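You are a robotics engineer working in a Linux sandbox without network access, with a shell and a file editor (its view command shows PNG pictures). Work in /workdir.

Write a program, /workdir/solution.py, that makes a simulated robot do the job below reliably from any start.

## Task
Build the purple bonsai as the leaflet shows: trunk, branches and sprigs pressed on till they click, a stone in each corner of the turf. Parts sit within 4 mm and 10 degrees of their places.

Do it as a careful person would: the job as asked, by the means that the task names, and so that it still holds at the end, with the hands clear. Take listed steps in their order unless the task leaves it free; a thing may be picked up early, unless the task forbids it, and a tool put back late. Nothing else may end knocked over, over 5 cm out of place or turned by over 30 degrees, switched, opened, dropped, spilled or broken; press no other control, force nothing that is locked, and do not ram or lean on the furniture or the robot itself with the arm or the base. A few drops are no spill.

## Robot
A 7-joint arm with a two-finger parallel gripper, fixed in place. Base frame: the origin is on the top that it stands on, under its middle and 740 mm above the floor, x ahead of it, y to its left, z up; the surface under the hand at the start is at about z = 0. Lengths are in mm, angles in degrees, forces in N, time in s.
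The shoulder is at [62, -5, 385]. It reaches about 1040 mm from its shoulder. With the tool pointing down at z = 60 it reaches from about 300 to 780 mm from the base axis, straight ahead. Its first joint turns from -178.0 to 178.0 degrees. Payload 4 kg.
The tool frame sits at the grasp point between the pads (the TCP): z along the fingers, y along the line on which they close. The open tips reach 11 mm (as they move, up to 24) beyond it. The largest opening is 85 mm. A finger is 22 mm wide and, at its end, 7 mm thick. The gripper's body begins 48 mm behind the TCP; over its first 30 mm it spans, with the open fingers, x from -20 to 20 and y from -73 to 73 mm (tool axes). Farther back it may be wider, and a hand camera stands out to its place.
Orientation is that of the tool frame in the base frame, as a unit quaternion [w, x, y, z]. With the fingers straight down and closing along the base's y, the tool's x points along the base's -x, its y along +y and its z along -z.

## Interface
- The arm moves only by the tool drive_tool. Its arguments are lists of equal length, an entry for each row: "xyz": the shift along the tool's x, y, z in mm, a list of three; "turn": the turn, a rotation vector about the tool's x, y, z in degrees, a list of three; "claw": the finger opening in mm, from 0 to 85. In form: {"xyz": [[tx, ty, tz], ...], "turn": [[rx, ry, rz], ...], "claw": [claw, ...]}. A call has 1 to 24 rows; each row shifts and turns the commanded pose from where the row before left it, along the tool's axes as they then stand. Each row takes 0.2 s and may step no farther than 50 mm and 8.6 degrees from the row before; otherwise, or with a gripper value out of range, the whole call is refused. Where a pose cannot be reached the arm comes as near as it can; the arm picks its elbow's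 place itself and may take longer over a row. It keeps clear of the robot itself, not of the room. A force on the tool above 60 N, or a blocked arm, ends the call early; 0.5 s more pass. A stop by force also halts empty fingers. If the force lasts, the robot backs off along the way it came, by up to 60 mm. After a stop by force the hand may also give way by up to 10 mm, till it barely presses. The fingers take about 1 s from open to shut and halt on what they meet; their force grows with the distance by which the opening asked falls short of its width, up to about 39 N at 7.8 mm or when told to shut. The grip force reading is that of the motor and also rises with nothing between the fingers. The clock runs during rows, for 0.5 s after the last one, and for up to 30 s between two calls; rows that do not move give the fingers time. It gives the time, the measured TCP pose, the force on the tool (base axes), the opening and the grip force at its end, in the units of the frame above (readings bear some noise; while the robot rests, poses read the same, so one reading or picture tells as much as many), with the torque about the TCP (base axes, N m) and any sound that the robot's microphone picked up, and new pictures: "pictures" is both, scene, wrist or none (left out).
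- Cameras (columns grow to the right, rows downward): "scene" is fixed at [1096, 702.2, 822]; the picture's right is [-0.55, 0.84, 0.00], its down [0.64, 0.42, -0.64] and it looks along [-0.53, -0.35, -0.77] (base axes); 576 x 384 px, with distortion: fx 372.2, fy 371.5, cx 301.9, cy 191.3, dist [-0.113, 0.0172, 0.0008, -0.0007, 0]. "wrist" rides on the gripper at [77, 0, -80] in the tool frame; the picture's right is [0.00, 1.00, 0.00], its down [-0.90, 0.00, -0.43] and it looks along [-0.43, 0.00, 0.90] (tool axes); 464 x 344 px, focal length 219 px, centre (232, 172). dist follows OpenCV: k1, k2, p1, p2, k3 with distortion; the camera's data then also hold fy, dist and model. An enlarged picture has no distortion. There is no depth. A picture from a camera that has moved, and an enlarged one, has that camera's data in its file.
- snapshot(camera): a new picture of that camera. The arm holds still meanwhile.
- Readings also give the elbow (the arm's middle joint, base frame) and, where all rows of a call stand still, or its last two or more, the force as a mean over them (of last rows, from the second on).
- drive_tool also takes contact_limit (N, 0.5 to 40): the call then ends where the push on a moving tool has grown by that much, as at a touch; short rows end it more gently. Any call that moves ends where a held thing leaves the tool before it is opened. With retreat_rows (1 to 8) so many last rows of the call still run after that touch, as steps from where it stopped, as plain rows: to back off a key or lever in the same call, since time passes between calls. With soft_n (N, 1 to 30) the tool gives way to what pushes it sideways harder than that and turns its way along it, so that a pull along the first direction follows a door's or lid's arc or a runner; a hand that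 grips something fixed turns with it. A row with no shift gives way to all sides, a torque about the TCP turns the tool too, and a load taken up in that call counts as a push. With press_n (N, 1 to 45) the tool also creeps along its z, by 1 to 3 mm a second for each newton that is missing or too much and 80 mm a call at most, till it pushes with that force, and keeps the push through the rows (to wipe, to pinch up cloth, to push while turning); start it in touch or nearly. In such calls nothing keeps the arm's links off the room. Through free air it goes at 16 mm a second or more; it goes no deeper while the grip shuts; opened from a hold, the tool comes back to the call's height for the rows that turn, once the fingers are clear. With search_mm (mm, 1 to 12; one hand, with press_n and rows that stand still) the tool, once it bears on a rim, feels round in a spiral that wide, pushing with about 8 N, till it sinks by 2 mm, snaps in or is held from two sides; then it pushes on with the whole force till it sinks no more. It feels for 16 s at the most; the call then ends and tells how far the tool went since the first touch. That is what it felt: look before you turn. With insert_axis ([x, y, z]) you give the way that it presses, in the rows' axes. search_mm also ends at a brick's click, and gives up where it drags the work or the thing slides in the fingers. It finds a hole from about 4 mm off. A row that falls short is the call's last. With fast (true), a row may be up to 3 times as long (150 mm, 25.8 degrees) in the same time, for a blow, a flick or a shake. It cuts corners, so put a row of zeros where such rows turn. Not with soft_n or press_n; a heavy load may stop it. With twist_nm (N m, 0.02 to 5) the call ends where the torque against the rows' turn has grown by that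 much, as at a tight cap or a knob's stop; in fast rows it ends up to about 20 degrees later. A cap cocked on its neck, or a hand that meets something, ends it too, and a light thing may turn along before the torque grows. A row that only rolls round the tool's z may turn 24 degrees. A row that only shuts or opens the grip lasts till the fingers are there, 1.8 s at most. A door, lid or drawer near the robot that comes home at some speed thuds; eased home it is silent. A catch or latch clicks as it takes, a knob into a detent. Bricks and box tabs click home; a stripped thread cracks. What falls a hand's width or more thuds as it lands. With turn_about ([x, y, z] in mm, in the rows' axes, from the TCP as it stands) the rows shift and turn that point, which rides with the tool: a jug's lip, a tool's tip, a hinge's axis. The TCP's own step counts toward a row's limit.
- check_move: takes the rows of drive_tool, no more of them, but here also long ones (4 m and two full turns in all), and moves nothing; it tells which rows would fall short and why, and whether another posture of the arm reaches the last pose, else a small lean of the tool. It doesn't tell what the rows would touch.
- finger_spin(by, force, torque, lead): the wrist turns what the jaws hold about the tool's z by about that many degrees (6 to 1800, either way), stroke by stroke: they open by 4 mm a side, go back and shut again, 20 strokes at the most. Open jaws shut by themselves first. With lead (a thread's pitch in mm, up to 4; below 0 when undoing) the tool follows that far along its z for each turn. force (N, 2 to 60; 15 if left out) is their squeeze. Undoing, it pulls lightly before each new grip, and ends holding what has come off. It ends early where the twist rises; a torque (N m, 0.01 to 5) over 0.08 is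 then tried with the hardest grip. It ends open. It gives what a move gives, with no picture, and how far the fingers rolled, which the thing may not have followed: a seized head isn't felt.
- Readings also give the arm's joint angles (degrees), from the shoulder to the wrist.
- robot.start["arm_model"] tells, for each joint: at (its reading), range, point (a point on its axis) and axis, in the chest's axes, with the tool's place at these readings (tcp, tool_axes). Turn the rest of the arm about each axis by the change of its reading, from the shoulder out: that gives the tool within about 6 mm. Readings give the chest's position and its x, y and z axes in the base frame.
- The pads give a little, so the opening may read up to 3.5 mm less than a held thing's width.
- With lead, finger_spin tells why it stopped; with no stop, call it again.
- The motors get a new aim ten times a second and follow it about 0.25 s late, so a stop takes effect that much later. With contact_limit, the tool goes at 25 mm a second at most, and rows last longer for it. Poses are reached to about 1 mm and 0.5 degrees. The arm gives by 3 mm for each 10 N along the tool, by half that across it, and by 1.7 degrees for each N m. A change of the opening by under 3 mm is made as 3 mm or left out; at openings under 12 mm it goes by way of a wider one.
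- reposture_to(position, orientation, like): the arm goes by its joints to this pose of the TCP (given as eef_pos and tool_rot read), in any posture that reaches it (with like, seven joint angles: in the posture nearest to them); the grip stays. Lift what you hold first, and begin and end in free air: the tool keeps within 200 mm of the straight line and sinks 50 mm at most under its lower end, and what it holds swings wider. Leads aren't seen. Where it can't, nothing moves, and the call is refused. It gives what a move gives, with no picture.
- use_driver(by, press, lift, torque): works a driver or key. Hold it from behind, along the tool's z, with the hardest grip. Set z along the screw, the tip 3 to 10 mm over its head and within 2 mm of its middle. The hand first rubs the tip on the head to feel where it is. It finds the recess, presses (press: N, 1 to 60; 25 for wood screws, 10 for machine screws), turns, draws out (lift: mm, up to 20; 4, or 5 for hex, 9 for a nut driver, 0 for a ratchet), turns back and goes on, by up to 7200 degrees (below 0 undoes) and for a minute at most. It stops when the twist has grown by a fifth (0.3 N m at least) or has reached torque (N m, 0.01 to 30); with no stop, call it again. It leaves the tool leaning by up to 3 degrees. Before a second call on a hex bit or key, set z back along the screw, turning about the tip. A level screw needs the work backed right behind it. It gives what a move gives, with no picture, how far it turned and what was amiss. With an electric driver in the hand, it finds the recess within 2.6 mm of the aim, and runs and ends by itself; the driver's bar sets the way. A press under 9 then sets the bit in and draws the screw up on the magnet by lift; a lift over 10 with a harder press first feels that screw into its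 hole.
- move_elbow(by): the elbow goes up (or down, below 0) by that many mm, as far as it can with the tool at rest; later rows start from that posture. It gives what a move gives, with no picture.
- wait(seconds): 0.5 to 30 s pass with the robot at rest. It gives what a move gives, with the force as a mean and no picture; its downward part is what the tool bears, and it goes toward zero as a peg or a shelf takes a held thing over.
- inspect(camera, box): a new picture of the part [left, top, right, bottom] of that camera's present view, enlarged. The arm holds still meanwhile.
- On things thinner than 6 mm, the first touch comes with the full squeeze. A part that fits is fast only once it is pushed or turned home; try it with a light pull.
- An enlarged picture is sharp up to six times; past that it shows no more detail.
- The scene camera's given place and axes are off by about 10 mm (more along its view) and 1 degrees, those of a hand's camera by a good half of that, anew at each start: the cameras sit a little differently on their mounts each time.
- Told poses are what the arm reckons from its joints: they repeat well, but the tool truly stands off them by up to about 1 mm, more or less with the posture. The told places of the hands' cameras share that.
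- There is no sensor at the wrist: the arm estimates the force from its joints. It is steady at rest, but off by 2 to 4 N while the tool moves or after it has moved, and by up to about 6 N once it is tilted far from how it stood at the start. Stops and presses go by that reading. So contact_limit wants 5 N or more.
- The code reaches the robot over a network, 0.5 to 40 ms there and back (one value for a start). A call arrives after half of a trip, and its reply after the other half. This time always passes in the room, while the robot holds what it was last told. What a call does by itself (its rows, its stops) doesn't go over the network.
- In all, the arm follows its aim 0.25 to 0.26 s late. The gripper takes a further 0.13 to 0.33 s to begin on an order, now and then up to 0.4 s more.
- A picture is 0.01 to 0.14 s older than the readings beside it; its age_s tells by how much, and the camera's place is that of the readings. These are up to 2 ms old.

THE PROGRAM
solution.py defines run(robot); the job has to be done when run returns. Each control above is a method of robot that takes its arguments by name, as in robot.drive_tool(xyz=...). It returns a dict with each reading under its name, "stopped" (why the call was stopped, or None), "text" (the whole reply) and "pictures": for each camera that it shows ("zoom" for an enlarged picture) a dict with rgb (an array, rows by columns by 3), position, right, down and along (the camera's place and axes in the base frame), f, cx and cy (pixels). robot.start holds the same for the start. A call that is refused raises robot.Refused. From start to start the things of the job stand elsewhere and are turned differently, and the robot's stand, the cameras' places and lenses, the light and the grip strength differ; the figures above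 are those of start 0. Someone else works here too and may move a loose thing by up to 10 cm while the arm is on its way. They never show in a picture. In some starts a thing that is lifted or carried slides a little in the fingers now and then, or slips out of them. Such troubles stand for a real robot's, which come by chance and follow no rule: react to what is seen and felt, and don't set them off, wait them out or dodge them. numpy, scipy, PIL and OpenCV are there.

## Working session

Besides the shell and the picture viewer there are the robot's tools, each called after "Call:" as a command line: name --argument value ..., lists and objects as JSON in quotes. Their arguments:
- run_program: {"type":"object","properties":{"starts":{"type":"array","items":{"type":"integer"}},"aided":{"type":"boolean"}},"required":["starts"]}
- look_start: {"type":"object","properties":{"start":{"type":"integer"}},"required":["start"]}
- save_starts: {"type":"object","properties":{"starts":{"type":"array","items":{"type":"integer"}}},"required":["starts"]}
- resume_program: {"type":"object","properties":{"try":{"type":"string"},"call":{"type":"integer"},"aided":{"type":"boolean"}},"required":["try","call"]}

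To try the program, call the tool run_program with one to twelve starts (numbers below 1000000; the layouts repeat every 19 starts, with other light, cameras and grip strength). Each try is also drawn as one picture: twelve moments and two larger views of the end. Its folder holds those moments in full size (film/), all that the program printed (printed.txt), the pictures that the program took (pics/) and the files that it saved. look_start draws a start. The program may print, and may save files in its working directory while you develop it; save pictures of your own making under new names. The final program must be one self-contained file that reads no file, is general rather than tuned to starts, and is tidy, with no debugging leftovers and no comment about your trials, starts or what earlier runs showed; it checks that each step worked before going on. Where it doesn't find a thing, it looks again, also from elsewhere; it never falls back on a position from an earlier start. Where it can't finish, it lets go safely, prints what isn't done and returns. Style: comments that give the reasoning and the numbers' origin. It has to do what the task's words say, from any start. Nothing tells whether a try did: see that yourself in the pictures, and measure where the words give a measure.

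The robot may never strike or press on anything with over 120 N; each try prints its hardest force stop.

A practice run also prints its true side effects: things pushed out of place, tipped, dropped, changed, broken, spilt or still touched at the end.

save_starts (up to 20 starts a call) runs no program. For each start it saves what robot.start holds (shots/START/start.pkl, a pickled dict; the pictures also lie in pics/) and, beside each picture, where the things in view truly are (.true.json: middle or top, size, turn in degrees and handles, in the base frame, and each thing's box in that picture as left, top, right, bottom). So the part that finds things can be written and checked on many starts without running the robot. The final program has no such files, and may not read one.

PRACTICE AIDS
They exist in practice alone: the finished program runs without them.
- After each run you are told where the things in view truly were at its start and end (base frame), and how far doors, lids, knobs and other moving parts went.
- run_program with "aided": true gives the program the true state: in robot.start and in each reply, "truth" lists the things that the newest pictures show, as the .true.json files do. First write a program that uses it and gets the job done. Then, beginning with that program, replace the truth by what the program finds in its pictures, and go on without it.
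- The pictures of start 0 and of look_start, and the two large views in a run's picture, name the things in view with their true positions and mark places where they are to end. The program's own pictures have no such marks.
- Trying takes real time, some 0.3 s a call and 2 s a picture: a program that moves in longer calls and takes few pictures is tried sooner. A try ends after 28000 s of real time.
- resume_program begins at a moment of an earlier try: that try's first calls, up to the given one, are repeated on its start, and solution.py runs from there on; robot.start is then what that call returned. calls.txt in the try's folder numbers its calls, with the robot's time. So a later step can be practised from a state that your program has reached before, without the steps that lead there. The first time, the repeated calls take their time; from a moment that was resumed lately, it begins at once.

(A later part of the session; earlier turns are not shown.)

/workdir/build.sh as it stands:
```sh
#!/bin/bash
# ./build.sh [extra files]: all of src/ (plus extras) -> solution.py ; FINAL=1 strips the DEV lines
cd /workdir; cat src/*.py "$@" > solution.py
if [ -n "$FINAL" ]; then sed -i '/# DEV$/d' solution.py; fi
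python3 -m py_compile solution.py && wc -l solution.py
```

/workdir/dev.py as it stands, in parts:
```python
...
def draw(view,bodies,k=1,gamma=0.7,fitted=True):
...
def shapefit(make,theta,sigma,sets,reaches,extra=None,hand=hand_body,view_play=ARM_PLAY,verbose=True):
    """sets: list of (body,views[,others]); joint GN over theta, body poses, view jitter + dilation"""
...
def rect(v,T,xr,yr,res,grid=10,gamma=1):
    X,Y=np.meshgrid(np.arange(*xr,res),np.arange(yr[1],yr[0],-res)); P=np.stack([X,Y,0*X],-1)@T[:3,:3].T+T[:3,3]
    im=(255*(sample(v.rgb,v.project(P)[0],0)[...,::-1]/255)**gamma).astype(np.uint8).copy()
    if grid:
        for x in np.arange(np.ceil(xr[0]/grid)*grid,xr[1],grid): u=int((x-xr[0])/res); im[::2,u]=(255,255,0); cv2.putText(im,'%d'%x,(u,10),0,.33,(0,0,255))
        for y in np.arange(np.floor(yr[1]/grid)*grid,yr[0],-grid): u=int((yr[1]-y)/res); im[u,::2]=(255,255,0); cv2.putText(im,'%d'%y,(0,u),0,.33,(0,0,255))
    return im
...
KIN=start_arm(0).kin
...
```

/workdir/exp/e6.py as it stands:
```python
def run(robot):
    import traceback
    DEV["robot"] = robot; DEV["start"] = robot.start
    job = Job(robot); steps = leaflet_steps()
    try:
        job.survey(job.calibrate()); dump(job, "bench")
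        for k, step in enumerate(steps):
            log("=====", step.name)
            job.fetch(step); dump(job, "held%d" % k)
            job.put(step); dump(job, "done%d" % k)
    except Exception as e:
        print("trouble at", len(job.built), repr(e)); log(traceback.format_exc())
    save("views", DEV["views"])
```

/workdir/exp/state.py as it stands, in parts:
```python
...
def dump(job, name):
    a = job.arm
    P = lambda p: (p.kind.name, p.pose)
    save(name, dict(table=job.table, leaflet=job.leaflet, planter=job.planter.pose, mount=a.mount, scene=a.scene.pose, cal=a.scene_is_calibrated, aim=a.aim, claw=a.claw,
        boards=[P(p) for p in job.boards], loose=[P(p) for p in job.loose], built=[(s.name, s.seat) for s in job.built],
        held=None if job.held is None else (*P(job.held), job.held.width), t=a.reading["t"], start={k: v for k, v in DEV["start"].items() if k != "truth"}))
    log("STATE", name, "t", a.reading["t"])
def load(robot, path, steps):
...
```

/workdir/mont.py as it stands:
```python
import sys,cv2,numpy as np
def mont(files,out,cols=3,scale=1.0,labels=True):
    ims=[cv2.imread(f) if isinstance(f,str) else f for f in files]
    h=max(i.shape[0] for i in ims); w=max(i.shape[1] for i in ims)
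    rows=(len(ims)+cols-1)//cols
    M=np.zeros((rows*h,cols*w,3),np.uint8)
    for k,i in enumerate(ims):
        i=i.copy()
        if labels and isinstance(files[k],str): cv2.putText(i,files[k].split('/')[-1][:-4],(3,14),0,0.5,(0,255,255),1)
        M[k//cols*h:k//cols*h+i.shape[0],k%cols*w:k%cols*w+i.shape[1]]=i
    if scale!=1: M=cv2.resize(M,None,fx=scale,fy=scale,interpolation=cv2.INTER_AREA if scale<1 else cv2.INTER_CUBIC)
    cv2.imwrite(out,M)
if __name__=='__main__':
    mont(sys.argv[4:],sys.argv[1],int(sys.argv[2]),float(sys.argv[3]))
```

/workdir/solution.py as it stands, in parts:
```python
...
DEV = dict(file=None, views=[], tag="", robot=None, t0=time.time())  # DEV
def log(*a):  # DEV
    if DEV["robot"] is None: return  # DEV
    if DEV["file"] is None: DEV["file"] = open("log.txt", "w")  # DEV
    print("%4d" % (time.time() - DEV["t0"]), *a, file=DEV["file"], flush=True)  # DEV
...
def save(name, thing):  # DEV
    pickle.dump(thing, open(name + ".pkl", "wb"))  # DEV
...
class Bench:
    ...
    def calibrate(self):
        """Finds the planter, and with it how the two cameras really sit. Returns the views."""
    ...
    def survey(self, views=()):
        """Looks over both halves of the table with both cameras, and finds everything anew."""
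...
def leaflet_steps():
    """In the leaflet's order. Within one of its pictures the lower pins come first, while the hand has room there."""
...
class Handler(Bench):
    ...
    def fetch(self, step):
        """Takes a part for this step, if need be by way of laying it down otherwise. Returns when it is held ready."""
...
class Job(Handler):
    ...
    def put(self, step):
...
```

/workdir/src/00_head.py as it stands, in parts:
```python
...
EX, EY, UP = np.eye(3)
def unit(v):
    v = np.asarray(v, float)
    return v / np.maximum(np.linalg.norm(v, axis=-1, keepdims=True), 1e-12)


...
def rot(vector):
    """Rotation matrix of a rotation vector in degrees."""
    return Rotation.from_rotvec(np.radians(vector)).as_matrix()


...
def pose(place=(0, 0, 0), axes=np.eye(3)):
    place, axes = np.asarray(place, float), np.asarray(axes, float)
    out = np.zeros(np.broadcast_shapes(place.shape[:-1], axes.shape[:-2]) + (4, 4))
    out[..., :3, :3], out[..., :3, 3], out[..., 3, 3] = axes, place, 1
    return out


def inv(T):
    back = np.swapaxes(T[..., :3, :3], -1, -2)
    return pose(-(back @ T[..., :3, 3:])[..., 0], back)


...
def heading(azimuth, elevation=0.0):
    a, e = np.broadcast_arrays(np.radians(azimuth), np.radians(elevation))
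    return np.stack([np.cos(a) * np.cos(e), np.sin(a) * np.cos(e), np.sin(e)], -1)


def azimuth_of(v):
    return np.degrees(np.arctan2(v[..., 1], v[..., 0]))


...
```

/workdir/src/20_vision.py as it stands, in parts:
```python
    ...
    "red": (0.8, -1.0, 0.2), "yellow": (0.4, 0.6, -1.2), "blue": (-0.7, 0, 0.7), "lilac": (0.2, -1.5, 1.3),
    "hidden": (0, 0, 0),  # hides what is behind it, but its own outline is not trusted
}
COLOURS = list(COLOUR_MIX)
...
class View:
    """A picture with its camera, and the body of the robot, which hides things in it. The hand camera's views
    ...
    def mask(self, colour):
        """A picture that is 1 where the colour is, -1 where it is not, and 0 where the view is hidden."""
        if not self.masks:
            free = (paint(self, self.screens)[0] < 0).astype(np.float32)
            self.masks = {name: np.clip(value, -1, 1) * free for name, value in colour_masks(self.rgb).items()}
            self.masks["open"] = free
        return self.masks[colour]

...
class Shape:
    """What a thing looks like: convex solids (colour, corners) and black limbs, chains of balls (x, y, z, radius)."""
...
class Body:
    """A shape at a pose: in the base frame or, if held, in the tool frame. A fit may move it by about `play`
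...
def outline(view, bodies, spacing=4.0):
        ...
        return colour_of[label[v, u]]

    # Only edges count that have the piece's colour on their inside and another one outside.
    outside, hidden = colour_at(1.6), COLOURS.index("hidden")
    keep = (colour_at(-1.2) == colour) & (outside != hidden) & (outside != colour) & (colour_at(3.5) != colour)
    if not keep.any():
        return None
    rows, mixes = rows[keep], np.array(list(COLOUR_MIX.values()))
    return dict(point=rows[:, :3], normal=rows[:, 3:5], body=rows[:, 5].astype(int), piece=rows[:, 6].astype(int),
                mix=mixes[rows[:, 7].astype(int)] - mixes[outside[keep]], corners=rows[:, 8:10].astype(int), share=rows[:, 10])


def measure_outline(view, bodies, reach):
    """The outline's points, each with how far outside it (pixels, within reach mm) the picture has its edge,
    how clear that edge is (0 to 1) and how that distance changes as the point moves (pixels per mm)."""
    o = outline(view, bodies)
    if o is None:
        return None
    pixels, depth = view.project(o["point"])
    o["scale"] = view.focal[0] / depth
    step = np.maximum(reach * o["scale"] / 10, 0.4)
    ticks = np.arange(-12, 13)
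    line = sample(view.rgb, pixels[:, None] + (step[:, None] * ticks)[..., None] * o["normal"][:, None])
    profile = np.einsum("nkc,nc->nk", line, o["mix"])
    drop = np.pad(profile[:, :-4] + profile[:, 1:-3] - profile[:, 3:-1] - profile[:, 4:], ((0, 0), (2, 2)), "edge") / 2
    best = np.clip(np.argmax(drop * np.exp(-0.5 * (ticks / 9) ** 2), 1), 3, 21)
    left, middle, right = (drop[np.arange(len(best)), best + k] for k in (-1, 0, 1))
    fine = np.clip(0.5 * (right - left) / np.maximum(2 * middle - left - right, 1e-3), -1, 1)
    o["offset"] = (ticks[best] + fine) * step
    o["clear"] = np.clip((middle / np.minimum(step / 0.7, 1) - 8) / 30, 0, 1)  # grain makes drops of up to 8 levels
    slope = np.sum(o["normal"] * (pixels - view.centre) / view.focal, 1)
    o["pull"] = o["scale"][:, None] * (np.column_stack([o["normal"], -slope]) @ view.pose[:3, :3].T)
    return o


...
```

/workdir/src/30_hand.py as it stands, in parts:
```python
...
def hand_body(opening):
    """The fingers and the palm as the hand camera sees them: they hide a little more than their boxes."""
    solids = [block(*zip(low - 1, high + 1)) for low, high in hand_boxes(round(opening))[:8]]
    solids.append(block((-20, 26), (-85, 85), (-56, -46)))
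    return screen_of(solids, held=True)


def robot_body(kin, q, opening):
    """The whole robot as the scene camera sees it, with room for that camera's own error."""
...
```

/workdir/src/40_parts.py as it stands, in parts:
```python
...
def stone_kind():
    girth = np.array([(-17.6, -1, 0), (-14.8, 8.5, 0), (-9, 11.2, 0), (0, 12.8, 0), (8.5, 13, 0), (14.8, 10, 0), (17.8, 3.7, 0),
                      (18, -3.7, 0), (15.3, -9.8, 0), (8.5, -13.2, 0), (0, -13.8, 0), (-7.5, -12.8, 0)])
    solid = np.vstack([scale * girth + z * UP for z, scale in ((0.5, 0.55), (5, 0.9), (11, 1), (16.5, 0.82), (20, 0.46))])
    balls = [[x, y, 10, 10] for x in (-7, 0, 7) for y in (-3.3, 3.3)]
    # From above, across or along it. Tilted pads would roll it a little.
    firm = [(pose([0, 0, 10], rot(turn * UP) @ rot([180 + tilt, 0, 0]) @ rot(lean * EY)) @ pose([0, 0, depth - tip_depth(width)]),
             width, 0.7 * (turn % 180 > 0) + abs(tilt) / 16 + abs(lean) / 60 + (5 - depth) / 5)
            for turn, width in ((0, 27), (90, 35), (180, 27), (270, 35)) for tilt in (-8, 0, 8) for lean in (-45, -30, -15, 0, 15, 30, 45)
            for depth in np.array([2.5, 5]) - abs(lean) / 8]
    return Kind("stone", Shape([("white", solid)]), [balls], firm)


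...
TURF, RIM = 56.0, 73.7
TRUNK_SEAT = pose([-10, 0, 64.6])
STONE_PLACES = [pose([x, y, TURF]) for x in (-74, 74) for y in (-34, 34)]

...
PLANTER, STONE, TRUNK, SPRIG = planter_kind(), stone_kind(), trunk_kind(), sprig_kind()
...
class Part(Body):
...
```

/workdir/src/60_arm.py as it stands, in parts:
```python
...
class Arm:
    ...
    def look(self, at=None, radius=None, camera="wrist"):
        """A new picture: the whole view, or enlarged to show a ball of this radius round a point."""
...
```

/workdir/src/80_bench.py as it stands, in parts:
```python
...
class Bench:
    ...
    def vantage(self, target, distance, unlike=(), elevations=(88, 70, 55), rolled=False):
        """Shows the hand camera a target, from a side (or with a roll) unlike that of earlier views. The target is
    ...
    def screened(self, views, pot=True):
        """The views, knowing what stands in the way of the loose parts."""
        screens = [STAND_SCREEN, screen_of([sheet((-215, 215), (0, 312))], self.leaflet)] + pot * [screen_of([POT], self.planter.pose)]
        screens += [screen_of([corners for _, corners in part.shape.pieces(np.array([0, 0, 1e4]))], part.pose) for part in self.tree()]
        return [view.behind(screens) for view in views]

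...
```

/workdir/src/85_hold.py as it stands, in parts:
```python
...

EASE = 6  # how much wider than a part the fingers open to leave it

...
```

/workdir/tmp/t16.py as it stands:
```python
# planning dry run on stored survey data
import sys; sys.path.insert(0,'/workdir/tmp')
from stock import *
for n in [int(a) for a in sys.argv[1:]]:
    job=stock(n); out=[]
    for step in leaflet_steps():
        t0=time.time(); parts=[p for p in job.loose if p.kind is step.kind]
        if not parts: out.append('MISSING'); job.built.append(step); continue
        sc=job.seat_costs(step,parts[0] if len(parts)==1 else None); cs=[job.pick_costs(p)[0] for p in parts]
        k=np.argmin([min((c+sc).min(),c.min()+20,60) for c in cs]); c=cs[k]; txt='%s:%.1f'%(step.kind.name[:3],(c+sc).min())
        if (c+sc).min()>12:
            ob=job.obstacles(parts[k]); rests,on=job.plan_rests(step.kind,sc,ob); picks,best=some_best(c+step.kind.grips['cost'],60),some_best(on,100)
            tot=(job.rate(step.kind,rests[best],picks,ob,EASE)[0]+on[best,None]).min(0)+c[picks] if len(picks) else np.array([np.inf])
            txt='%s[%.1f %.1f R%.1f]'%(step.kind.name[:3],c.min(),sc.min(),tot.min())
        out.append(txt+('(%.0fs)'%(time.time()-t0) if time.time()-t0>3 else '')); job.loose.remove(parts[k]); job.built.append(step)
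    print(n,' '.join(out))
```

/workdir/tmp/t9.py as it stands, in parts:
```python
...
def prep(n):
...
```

View /workdir/tmp/m.png

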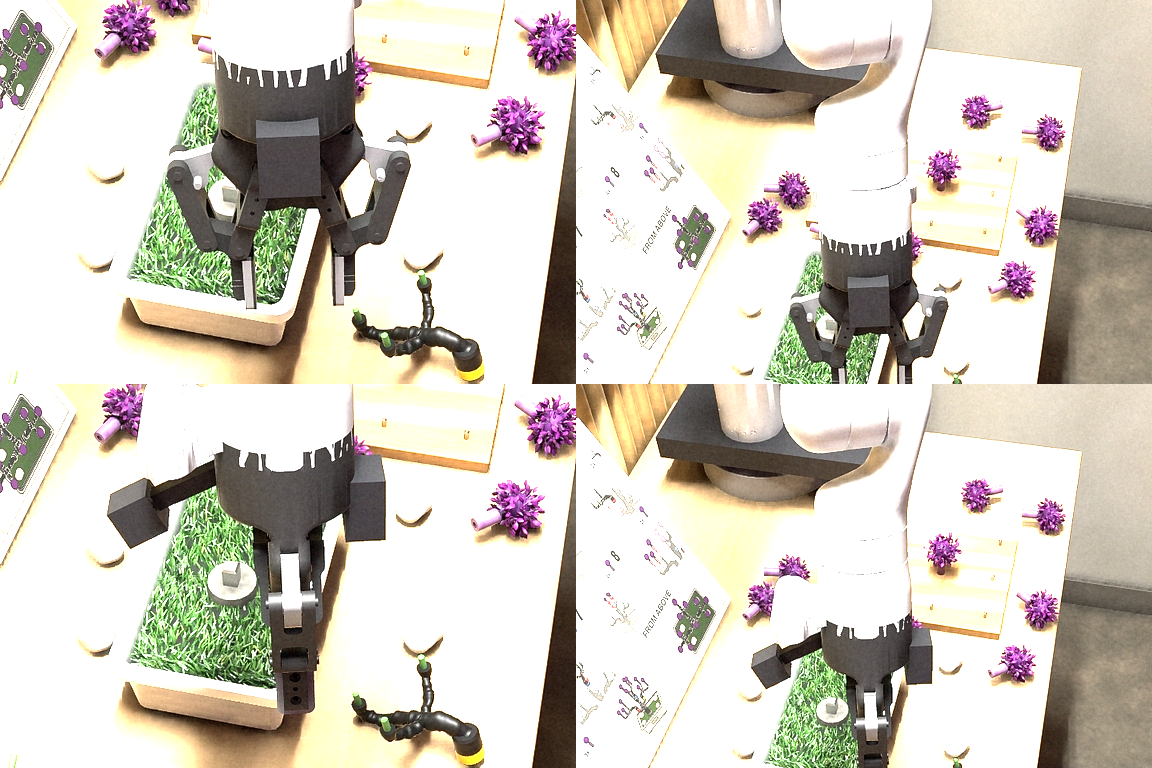

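```bash
cd /workdir && python3 - <<'E'
p='src/40_parts.py'; s=open(p).read()
s=s.replace("for tilt in (-8, 0, 8) for lean in (-45, -30, -15, 0, 15, 30, 45)","for tilt in (-14, -7, 0, 7, 14) for lean in (-30, -15, 0, 15, 30)")
s=s.replace("STONE_PLACES = [pose([x, y, TURF]) for x in (-74, 74) for y in (-34, 34)]","STONE_PLACES = [pose([x, y, TURF]) for x in (-73.2, 73.2) for y in (-33.4, 33.4)]")
open(p,'w').write(s)
p='src/85_hold.py'; s=open(p).read()
s=s.replace("EASE = 6","EASE = 5")
open(p,'w').write(s)
E
python3 tmp/t16.py 0 6 18 && ./build.sh exp/state.py exp/e6.py
```

```text
0 sto:4.8 sto:4.5 sto:5.0 sto:4.7 tru[1.0 1.5 R9.9] lon[0.9 1.2 R3.5] sho:1.9 for[0.8 1.0 R3.5] spr:1.4 spr:2.1 spr:2.2 spr:2.2 spr:3.0 spr:4.5 spr[0.6 1.3 R5.3] spr:3.6 spr[0.8 1.0 R4.9] spr[0.8 0.8 R4.5]
6 sto:4.6 sto:5.0 sto:5.1 sto:5.0 tru[1.1 1.3 R27.2] lon[0.8 1.1 R3.4] sho[0.8 1.0 R3.4] for[0.8 0.9 R3.1] spr:2.1 spr:2.2 spr:2.2 spr:2.2 spr:2.5 spr:2.5 spr[0.6 1.2 R3.5] spr:3.7 spr[1.9 0.8 R5.1] spr[1.0 0.7 R3.3]
18 sto:5.1 sto:5.4 sto:5.1 sto:6.2 tru[1.0 1.4 R26.8] lon[0.9 1.2 R4.0] sho[1.2 1.1 R5.6] for[inf 1.1 Rinf] spr:2.3 spr:2.6 spr:2.5 spr:3.8 spr:3.9 spr:5.6 spr:5.6 spr[0.7 0.7 R4.1] spr:5.3 spr[inf 0.8 Rinf]
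1961 solution.py
```

Call:
run_program --starts '[0]' --aided true

```text
start 0: the program ran to its end; ended at 108 s after 59 calls; force stops 0; side effects: none; picture: runs/011_start0/film.png
truly, at the start (base frame, mm): tree planter middle [520.0, 240.0, 41.0], turned 180.0 degrees; marble stone middle [475.0, 112.0, 10.0], turned 51.0 degrees; marble stone middle [510.0, 390.0, 10.0], turned -35.0 degrees; marble stone middle [563.0, 132.0, 10.0], turned 49.0 degrees; marble stone middle [377.0, 359.0, 10.0], turned -33.0 degrees; wrapped trunk middle [884.0, 372.0, 45.0], turned -109.0 degrees; long branch middle [885.0, 226.0, 50.0], turned -174.0 degrees; short branch middle [598.0, 395.0, 26.0], turned -100.0 degrees; forked branch middle [732.0, 135.0, 23.0], turned 127.0 degrees; round sprig middle [43.0, 350.0, 21.0], turned 30.0 degrees; round sprig middle [343.0, 189.0, 21.0], turned 171.0 degrees; round sprig middle [76.0, 444.0, 21.0], turned -176.0 degrees; round sprig middle [358.0, 291.0, 21.0], turned -80.0 degrees; round sprig middle [220.0, 317.0, 44.0], turned 180.0 degrees; round sprig middle [379.0, 436.0, 21.0], turned -139.0 degrees; round sprig middle [263.0, 455.0, 21.0], turned 144.0 degrees
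truly, at the end (base frame, mm): tree planter middle [520.0, 240.0, 41.0], turned 180.0 degrees; marble stone middle [475.0, 112.0, 10.0], turned 51.0 degrees; marble stone middle [510.0, 390.0, 10.0], turned -35.0 degrees; marble stone middle [377.0, 359.0, 10.0], turned -33.0 degrees; wrapped trunk middle [884.0, 372.0, 45.0], turned -109.0 degrees; long branch middle [885.0, 226.0, 50.0], turned -174.0 degrees; short branch middle [598.0, 395.0, 26.0], turned -100.0 degrees; forked branch middle [732.0, 135.0, 23.0], turned 127.0 degrees; round sprig middle [43.0, 350.0, 21.0], turned 30.0 degrees; round sprig middle [343.0, 189.0, 21.0], turned 171.0 degrees; round sprig middle [76.0, 444.0, 21.0], turned -176.0 degrees; round sprig middle [358.0, 291.0, 21.0], turned -80.0 degrees; round sprig middle [220.0, 317.0, 44.0], turned 180.0 degrees; round sprig middle [379.0, 436.0, 21.0], turned -139.0 degrees; round sprig middle [263.0, 455.0, 21.0], turned 144.0 degrees; round sprig middle [263.0, 209.0, 35.0], turned -34.0 degrees
trouble at 0 TypeError("can't multiply sequence by non-int of type 'numpy.bool'")
```

```bash
cd /workdir && sed -i 's/ + pot \* \[screen_of(\[POT\], self.planter.pose)\]/ + bool(pot) * [screen_of([POT], self.planter.pose)]/' src/80_bench.py && tail -22 runs/011_start0/log.txt | cut -c1-420; tail -22 runs/011_start0/calls.txt | cut -c1-100
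```

```text
  64 pick 67 seat 14 both 6 best 4.4
  65 drive_tool {} -> t105 [399.9, 403.4, 158.1] F[1.9, -0.4, 1.5] w39.5 joints allow a turn about the tool's z of: [270.0, -130.0]
  65 route 1 miss 0.0 [45. 55.  0. 81. -6. 57. 74.]
  65 reposture_to {} -> t107 [393.8, 363.7, 99.7] F[0.4, 0.1, 0.8] w39.5 
  65    dq [-1. -0. -2.  0.  2. -0. -1.]
  65 grip 144 cost 4.4 width 27.0 z in part [-0.  -0.2 -1. ] at [ 0.   5.2 30.9] z [-0.2 -0.1 -1. ]
  66 wait {'seconds': 0.5} -> t108 [393.5, 363.6, 99.2] F[0.5, 0.1, 0.8] w39.5 
  66 picture 19 before f1018
  66 Traceback (most recent call last):
  File "solution.py", line 1957, in run
    job.fetch(step); dump(job, "held%d" % k)
    ~~~~~~~~~^^^^^^
  File "solution.py", line 1762, in fetch
    return self.pick(part, cost + seat_cost, q)
           ~~~~~~~~~^^^^^^^^^^^^^^^^^^^^^^^^^^^
  File "solution.py", line 1789, in pick
    view = self.screened([arm.look(part.middle, kind.reach + 12)], pot=part.middle[2] < TURF)
  File "solution.py", line 1593, in screened
    screens = [STAND_SCREEN, screen_of([sheet((-215, 215), (0, 312))], self.leaflet)] + pot * [screen_of([POT], self.planter.pose)]
                                                                                        ~~~~^~~~~~~~~~~~~~~~~~~~~~~~~~~~~~~~~~~~~~~
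TypeError: can't multiply sequence by non-int of type 'numpy.bool'

38 64.6 s reposture_to
39 67.5 s reposture_to
40 68.5 s wait
41 68.5 s inspect
42 73.1 s reposture_to
43 74.2 s wait
44 74.2 s inspect
45 77.1 s reposture_to
46 78.1 s wait
47 78.2 s inspect
48 78.2 s inspect
49 78.2 s inspect
50 97.0 s reposture_to
51 98.0 s wait
52 98.0 s inspect
53 101.5 s reposture_to
54 102.6 s wait
55 102.6 s inspect
56 105.1 s drive_tool
57 107.2 s reposture_to
58 108.2 s wait
59 108.3 s inspect
```

```bash
cd /workdir && cat > exp/e6.py <<'E'
def run(robot):
    import traceback
    DEV["robot"] = robot; DEV["start"] = robot.start
    steps = leaflet_steps(); job = load(robot, RESUME, steps) if RESUME else Job(robot)
    try:
        if not RESUME:
            job.survey(job.calibrate()); dump(job, "bench")
        for k, step in enumerate(steps):
            if step in job.built: continue
            if k > STOP: break
            log("=====", step.name)
            if job.held is None:
                job.fetch(step); dump(job, "held%d" % k)
            job.put(step); dump(job, "done%d" % k)
    except Exception as e:
        print("trouble at", len(job.built), repr(e)); log(traceback.format_exc())
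    save("views", DEV["views"])
E
cat > prep.py <<'E'
#!/usr/bin/env python3
# prep.py [run state [stop]] : builds solution.py (optionally to resume) and tells the call number
import sys,glob,pickle,os
a=sys.argv[1:]; main=os.environ.get('MAIN','exp/e6.py')
path=None; stop=int(a[2]) if len(a)>2 else 99
if a and a[0]!='-':
    R=glob.glob(f'/workdir/runs/{a[0]}*')[0]; path=f'{R}/{a[1]}.pkl'; t=pickle.load(open(path,'rb'))['t']
    calls=[l.split() for l in open(R+'/calls.txt') if l[0].isdigit()]
    n=max(int(c[0]) for c in calls if float(c[1])<=t+0.45); print(os.path.basename(R),'call',n,'t',t,calls[n-1:n+1])
open('/workdir/exp/cfg.py','w').write(f'RESUME={path!r}; STOP={stop}\n')
os.system('cd /workdir && ./build.sh exp/cfg.py exp/state.py '+main)
E
chmod +x prep.py; ./prep.py 011 bench 4
```

```text
1966 solution.py
011_start0 call 49 t 78.1 [['49', '78.2', 's', 'inspect'], ['50', '97.0', 's', 'reposture_to']]
```

Call:
resume_program --try "011_start0" --call 49 --aided true

```text
start 0: the program ran to its end; ended at 106 s after 19 calls; force stops 0; side effects: tree stone4 is still touched; picture: runs/012_start0/film.png
truly, at the start (base frame, mm): tree planter middle [520.0, 240.0, 41.0], turned 180.0 degrees; marble stone middle [475.0, 112.0, 10.0], turned 51.0 degrees; marble stone middle [510.0, 390.0, 10.0], turned -35.0 degrees; marble stone middle [563.0, 132.0, 10.0], turned 49.0 degrees; marble stone middle [377.0, 359.0, 10.0], turned -33.0 degrees; wrapped trunk middle [884.0, 372.0, 45.0], turned -109.0 degrees; long branch middle [885.0, 226.0, 50.0], turned -174.0 degrees; short branch middle [598.0, 395.0, 26.0], turned -100.0 degrees; forked branch middle [732.0, 135.0, 23.0], turned 127.0 degrees; round sprig middle [43.0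, 350.0, 21.0], turned 30.0 degrees; round sprig middle [343.0, 189.0, 21.0], turned 171.0 degrees; round sprig middle [76.0, 444.0, 21.0], turned -176.0 degrees; round sprig middle [358.0, 291.0, 21.0], turned -80.0 degrees; round sprig middle [220.0, 317.0, 44.0], turned 180.0 degrees; round sprig middle [379.0, 436.0, 21.0], turned -139.0 degrees; round sprig middle [263.0, 455.0, 21.0], turned 144.0 degrees
truly, at the end (base frame, mm): tree planter middle [520.0, 240.0, 41.0], turned 180.0 degrees; marble stone middle [475.0, 112.0, 10.0], turned 51.0 degrees; marble stone middle [510.0, 390.0, 10.0], turned -35.0 degrees; marble stone middle [373.0, 357.0, 50.0], turned -36.0 degrees; wrapped trunk middle [884.0, 372.0, 45.0], turned -109.0 degrees; long branch middle [885.0, 226.0, 50.0], turned -174.0 degrees; short branch middle [598.0, 395.0, 26.0], turned -100.0 degrees; forked branch middle [732.0, 135.0, 23.0], turned 127.0 degrees; round sprig middle [43.0, 350.0, 21.0], turned 30.0 degrees; round sprig middle [343.0, 189.0, 21.0], turned 171.0 degrees; round sprig middle [76.0, 444.0, 21.0], turned -176.0 degrees; round sprig middle [358.0, 291.0, 21.0], turned -80.0 degrees; round sprig middle [220.0, 317.0, 44.0], turned 180.0 degrees; round sprig middle [379.0, 436.0, 21.0], turned -139.0 degrees; round sprig middle [263.0, 455.0, 21.0], turned 144.0 degrees; round sprig middle [263.0, 209.0, 35.0], turned -34.0 degrees
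trouble at 0 Trouble('no way to carry the stone there')
```

```bash
cd /workdir && grep -v "dq\|picture\|wait\|reposture" runs/012_start0/log.txt | cut -c1-330 | head -40; ls runs/012_start0/pics | tail -12; head -3 runs/012_start0/calls.txt
```

```text
  28 ===== stone 1
  28 ranks [ 4.8  4.5  5.5 20.8]
  28 route 1 miss 0.0 [ 27.  65.   0.  58. -22.  87.   7.]
  30 route 1 miss 0.0 [54. 61.  0. 57.  8. 85. 61.]
  32 stock [('stone', 374, 354, 10, 0)] 18
  32 pick 67 seat 14 both 7 best 5.1
  33 drive_tool {} -> t88 [400.0, 402.7, 158.3] F[0.8, -1.2, 2.3] w39.5 joints allow a turn about the tool's z of: [270.0, -130.0]
  33 route 1 miss 0.0 [ 31.  48. -33. 118. -98. -30. -11.]
  36 grip 144 cost 5.1 width 27.0 z in part [-0.  -0.2 -1. ] at [ 0.   5.2 30.9] z [ 0.2  0.1 -1. ]
  37 sharpened (np.float64(0.0), np.float64(0.0)) match 0.46 [374.  353.6   0.3] [-0.5  0.9 -0. ] [-0.  0.  1.]
  37    truth [([475.0, 112.0, 10.0], 51.0, 0), ([510.0, 390.0, 10.0], -35.0, 0), ([563.0, 132.0, 10.0], 49.0, 0), ([377.0, 359.0, 10.0], -33.0, 0)] 
  37 drive_tool {} -> t98 [360.8, 346.7, 67.9] F[-1.1, 0.5, 1.2] w39.5 joints allow a turn about the tool's z of: [230.0, -190.0]
  38 drive_tool {'contact_limit': 7} -> t101 [368.7, 351.1, 30.5] F[-0.5, -0.2, 1.4] w39.5 joints allow a turn about the tool's z of: [160.0, -360.0]
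  39 drive_tool {} -> t102 [369.3, 351.4, 31.1] F[1.4, -0.7, 0.1] w29.0 joints allow a turn about the tool's z of: [160.0, -360.0]
  41 drive_tool {'contact_limit': 25} -> t105 [369.4, 351.2, 71.5] F[0.0, 0.8, -0.7] w29.0 joints allow a turn about the tool's z of: [230.0, -190.0]
  42 in hand [ 0.7 -0.7 -1.6] [-1.3 10.9  1.1] match 0.24 114 [1.  0.2 1.3 2.2 1.9 1.8]
  42    truth [([373.0, 357.0, 50.0], -36.0, 0)] ('mine', array([374.8, 353. ,  42.3]), [-0.4, 0.9, -0.18], [-0.06, 0.17, 0.98])
  42 STATE held0 t 106.5
  42 bring [inf]
  42 Traceback (most recent call last):
  File "solution.py", line 1963, in run
    job.put(step); dump(job, "done%d" % k)
    ~~~~~~~^^^^^^
  File "solution.py", line 1900, in put
    goal = self.bring(self.planter.pose @ step.seat @ step.turns)
  File "solution.py", line 1837, in bring
    raise Trouble(f"no way to carry the {held.kind.name} there")
<run_path>.Trouble: no way to carry the stone there

061_zoom.json
061_zoom.png
064_zoom.json
064_zoom.png
068_zoom.json
068_zoom.png
076_zoom.json
076_zoom.png
084_zoom.json
084_zoom.png
1 1.5 s drive_tool
2 4.9 s reposture_to
3 5.9 s wait
```

```bash
cd /workdir && cat >> dev.py <<'E'
def resumed(R):
    """views of a (possibly resumed) run: the last len(views) pictures"""
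    R=glob.glob(f'/workdir/runs/{R}*')[0]; M=pickle.load(open(R+'/views.pkl','rb'))
    F=sorted([f for f in glob.glob(R+'/pics/*.png') if int(os.path.basename(f).split('_')[0])>0],key=lambda f:int(os.path.basename(f).split('_')[0]))
    class L(dict):
        def __missing__(s,k):
            m=M[k-1]
            for f in F[max(k-1+len(F)-len(M)-3,0):]:
                rgb=cv2.imread(f)[...,::-1]
                if int(rgb.sum())==m['sum']: break
            else: raise KeyError(k)
            p=dict(m,rgb=rgb)
            if m['tool'] is None: v=View(p,robot_body(KIN,m['q'],m['opening'])); v.pose=m['pose']
            else: v=View(p,hand_body(m['opening']),m['tool'],inv(m['tool'])@m['pose'])
            v.tag=m['tag']; v.number=k; v.meta=m; v.file=f; s[k]=v; return v
    V=L(); V.tags=[m['tag'] for m in M]; return V
E
python3 - <<'E'
import sys; sys.path.insert(0,'/workdir')
from dev import *
V=resumed('012'); print(V.tags)
ims=[]
for k in (1,2,3,4):
    v=V[k]; B=Part(STONE,pose([377,359,0],rot(-33*UP)))
    im=draw(v,[B] if k<4 else []); ims.append(im)
for k in (1,2,3):
    ims.append(rect(V[k],pose([377,359,10],rot(-33*UP)),(-35,35),(-26,26),0.151,10))
mont(ims,'tmp/m.png',4,0.8)
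E
```

```text
['locate', 'locate', 'before', 'held']
```

View /workdir/tmp/m.png

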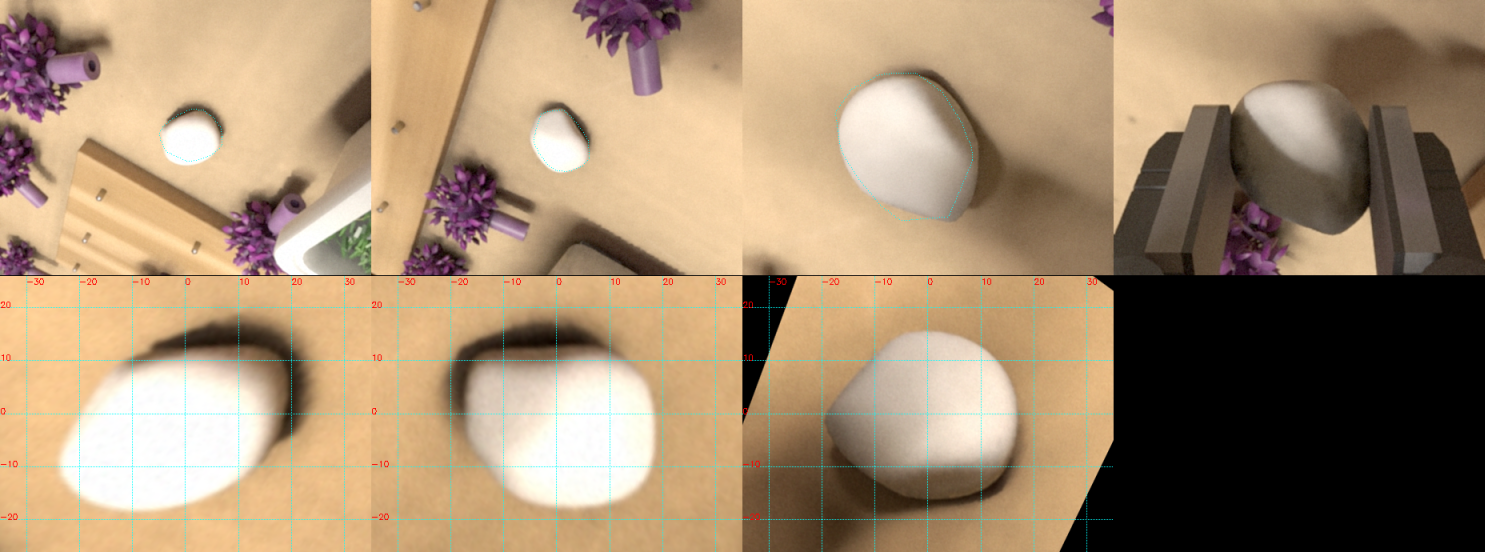

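```bash
cd /workdir && cat > exp/e7.py <<'E'
def run(robot):
    import traceback
    DEV["robot"] = robot; DEV["start"] = robot.start
    steps = leaflet_steps(); job = load(robot, RESUME, steps)
    try:
        for k, p in enumerate([[475,112,10],[510,390,10],[563,132,10],[377,359,10]]):
            DEV["tag"] = "stone%d" % k; views = []
            for e in (88, 60, 60, 60, 40, 40, 40, 28, 28) if k % 2 else (88, 60, 60, 45):
                job.vantage(np.array(p, float), 190, views, (e,))
                views.append(job.arm.look(np.array(p, float), 28))
    except Exception as e:
        print("trouble at", len(job.built), repr(e)); log(traceback.format_exc())
    save("views", DEV["views"])
E
MAIN=exp/e7.py ./prep.py 011 bench
```

```text
1962 solution.py
011_start0 call 49 t 78.1 [['49', '78.2', 's', 'inspect'], ['50', '97.0', 's', 'reposture_to']]
```

Call:
resume_program --try "011_start0" --call 49

```text
start 0: the program ran to its end; ended at 298 s after 104 calls; force stops 0; side effects: none; picture: runs/013_start0/film.png
truly, at the start (base frame, mm): tree planter middle [520.0, 240.0, 41.0], turned 180.0 degrees; marble stone middle [475.0, 112.0, 10.0], turned 51.0 degrees; marble stone middle [510.0, 390.0, 10.0], turned -35.0 degrees; marble stone middle [563.0, 132.0, 10.0], turned 49.0 degrees; marble stone middle [377.0, 359.0, 10.0], turned -33.0 degrees; wrapped trunk middle [884.0, 372.0, 45.0], turned -109.0 degrees; long branch middle [885.0, 226.0, 50.0], turned -174.0 degrees; short branch middle [598.0, 395.0, 26.0], turned -100.0 degrees; forked branch middle [732.0, 135.0, 23.0], turned 127.0 degrees; round sprig middle [43.0, 350.0, 21.0], turned 30.0 degrees; round sprig middle [343.0, 189.0, 21.0], turned 171.0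 degrees; round sprig middle [76.0, 444.0, 21.0], turned -176.0 degrees; round sprig middle [358.0, 291.0, 21.0], turned -80.0 degrees; round sprig middle [220.0, 317.0, 44.0], turned 180.0 degrees; round sprig middle [379.0, 436.0, 21.0], turned -139.0 degrees; round sprig middle [263.0, 455.0, 21.0], turned 144.0 degrees
truly, at the end (base frame, mm): tree planter middle [520.0, 240.0, 41.0], turned 180.0 degrees; marble stone middle [475.0, 112.0, 10.0], turned 51.0 degrees; marble stone middle [510.0, 390.0, 10.0], turned -35.0 degrees; marble stone middle [377.0, 359.0, 10.0], turned -33.0 degrees; wrapped trunk middle [884.0, 372.0, 45.0], turned -109.0 degrees; long branch middle [885.0, 226.0, 50.0], turned -174.0 degrees; short branch middle [598.0, 395.0, 26.0], turned -100.0 degrees; forked branch middle [732.0, 135.0, 23.0], turned 127.0 degrees; round sprig middle [43.0, 350.0, 21.0], turned 30.0 degrees; round sprig middle [343.0, 189.0, 21.0], turned 171.0 degrees; round sprig middle [358.0, 291.0, 21.0], turned -80.0 degrees; round sprig middle [220.0, 317.0, 44.0], turned 180.0 degrees; round sprig middle [379.0, 436.0, 21.0], turned -139.0 degrees; round sprig middle [263.0, 455.0, 21.0], turned 144.0 degrees; round sprig middle [263.0, 209.0, 35.0], turned -34.0 degrees; round sprig middle [340.0, 86.0, 21.0], turned -111.0 degrees
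```

```bash
cd /workdir && cat > tmp/t21.py <<'E'
import sys; sys.path.insert(0,'/workdir')
from dev import *
V=resumed('013'); TR=[([475,112,0],51),([510,390,0],-35),([563,132,0],49),([377,359,0],-33)]
if __name__=='__main__':
  ims=[]
  for k,tag in enumerate(V.tags):
    v=V[k+1]; p,y=TR[int(tag[-1])]; B=Part(STONE,pose(p,rot(y*UP)))
    im=draw(v,[B]); pal=np.clip((v.mask('pallor')*0+cv2.GaussianBlur(v.rgb[...,2]+5,(0,0),.8)/cv2.GaussianBlur(v.rgb[...,0]+5,(0,0),.8)-.45)*500,0,255).astype(np.uint8)
    ims.append(im[:,60:-60]); 
    if k%2==0: ims.append(cv2.cvtColor(pal,cv2.COLOR_GRAY2BGR)[:,60:-60])
  mont(ims,'tmp/m.png',9,0.45)
E
python3 tmp/t21.py
```

```text
(no output)
```

View /workdir/tmp/m.png

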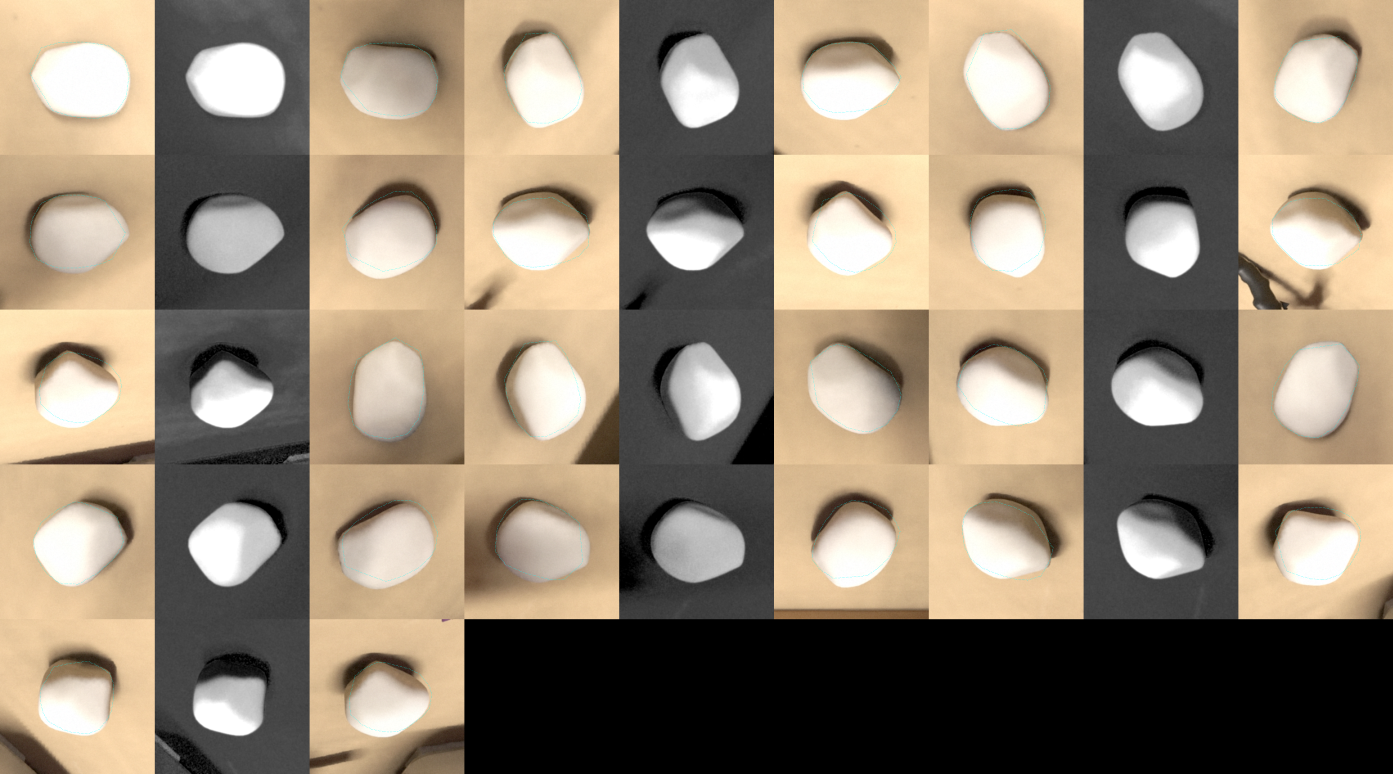

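```bash
cd /workdir && cat > tmp/t22.py <<'E'
import sys; sys.path.insert(0,'/workdir/tmp')
from t21 import *
ims=[]
for k in (0,4,13,17):
    v=V[k+1]; p,y=TR[int(v.tag[-1])]; print(v.tag,unit(v.pose[:3,3]-p))
    ims.append(rect(v,pose(np.array(p)+[0,0,9],rot(y*UP)),(-25,25),(-20,20),0.14,5,gamma=1.5))
mont(ims,'tmp/m.png',4,1)
E
python3 tmp/t22.py; ls runs/004_start0/pics | head -3; ls tmp
```

```text
stone0 [ 0.03 -0.    1.  ]
stone1 [ 0.03 -0.    1.  ]
stone2 [ 0.04 -0.    1.  ]
stone3 [ 0.03 -0.    1.  ]
000_scene.json
000_scene.png
000_wrist.json
a.png
ba.pkl
ba.py
lib.py
m.png
m1.py
m2.png
parts.py
pl.pkl
sc0.png
sc1.png
sc2.png
sc3.png
sc4.png
skel.pkl
skel2.pkl
skel3.pkl
skel4.pkl
stock.py
stock0.pkl
stock10.pkl
stock12.pkl
stock16.pkl
stock18.pkl
stock3.pkl
stock6.pkl
stock9.pkl
stone.pkl
t1.py
t10.py
t11.py
t12.py
t13.py
t14.py
t15.py
t16.py
t17.py
t18.py
t19.py
t2.py
t20.py
t21.py
t22.py
t3.py
t4.py
t5.py
t6.py
t7.py
t8.py
t9.py
warp.py
z1.py
```

View /workdir/tmp/m.png

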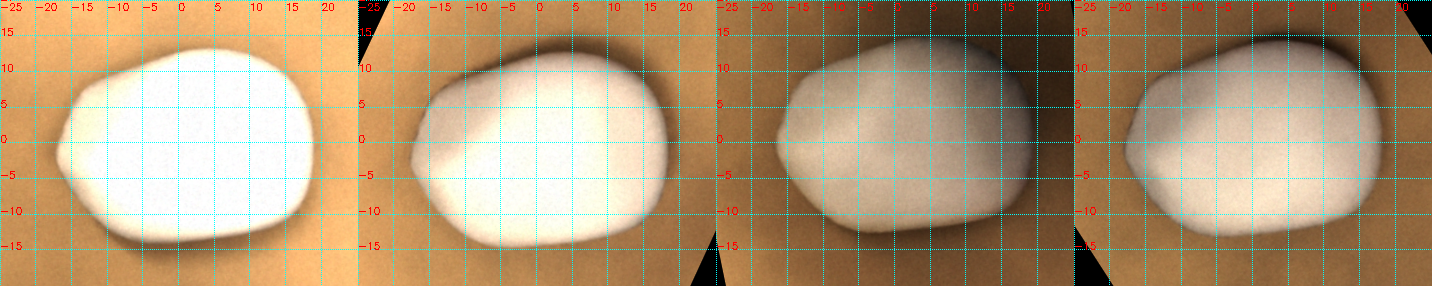

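```bash
cd /workdir && python3 - <<'E'
p='src/20_vision.py'; s=open(p).read()
s=s.replace('''    "hidden": (0, 0, 0),''','''    "stone": (0, 0, 0),  # told by its pallor instead, as its shaded side is darker than the table
    "hidden": (0, 0, 0),''')
s=s.replace('''body=rows[:, 5].astype(int), piece=rows[:, 6].astype(int),''','''body=rows[:, 5].astype(int), piece=rows[:, 6].astype(int),
                stone=rows[:, 7] == COLOURS.index("stone"),''')
old=s[s.index('    profile = np.einsum("nkc,nc->nk", line, o["mix"])'):s.index('    best = np.clip(np.argmax(drop')]
new='''
    def fall(profile):
        return np.pad(profile[:, :-4] + profile[:, 1:-3] - profile[:, 3:-1] - profile[:, 4:], ((0, 0), (2, 2)), "edge") / 2

    drop = fall(np.einsum("nkc,nc->nk", line, o["mix"]))
    if o["stone"].any():
        line = line[o["stone"]] + 5
        drop[o["stone"]] = 250 * fall(line[..., 2] / line[..., :2].max(-1)) + 0.3 * np.abs(fall(line[..., 1]))
'''
s=s.replace(old,new)
open(p,'w').write(s)
p='src/40_parts.py'; s=open(p).read()
s=s.replace('Shape([("white", solid)])','Shape([("stone", solid)])')
open(p,'w').write(s)
E
cat > tmp/t23.py <<'E'
import sys; sys.path.insert(0,'/workdir/tmp')
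from t21 import *
D=np.vstack([heading(np.arange(n)*360/n+(k%2)*180/n,e) for k,(e,n) in enumerate([(-65,8),(-45,14),(-22,20),(0,24),(22,20),(45,14),(68,8)])]+[UP])
base=D*[18,13.5,10]
nb=cKDTree(D).query(D,6)[1][:,1:]
def make(t): return Shape([('stone',np.maximum(base+t[:,None]*unit(D/[18,13.5,10])+[0,0,10],[-99,-99,0]))])
extra=lambda t:(t-t[nb].mean(1))/0.5
sets=[(Body(None,pose(p,rot(y*UP)),(.6,.6,.05,.02,.02,.3)),[V[k+1] for k,tag in enumerate(V.tags) if int(tag[-1])==i]) for i,(p,y) in enumerate(TR)]
th,sd=shapefit(make,np.zeros(len(D))+.5,4,sets,(4,4,3,3,2,2,1.5,1.2,1,1,.8,.6),extra,view_play=np.array([.5,.5,.5,.05,.05,.05]))
P=make(th).solids[0][1]; print(P.min(0),P.max(0)); pickle.dump(P,open('tmp/stone2.pkl','wb'))
print([(s[0].pose[:3,3],azimuth_of(s[0].pose[:3,0])) for s in sets])
ims=[draw(v,[s[0]],gamma=1.3)[50:-50,110:-110] for s in sets for v in s[1]]
for im in ims:
    m=(im==(255,255,0)).all(-1); im[cv2.dilate(m.astype(np.uint8),np.ones((2,2)))>0]=(255,0,0)
mont(ims,'tmp/m.png',9,0.65)
E
python3 tmp/t23.py
```

```text
median err mm 0.10089460853456195 3635 dil -0.006708327756104754 jit [0.43 0.44 0.24 0.01 0.01 0.01]
[-17.5  -13.47   0.  ] [18.09 13.39 22.63]
[(array([475.34, 112.62,   0.09]), np.float64(50.6507578240584)), (array([509.11, 389.78,   0.1 ]), np.float64(-34.71820470107901)), (array([562.88, 133.03,   0.14]), np.float64(48.48162114215774)), (array([376.14, 359.26,   0.11]), np.float64(-32.50372055122104))]
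```

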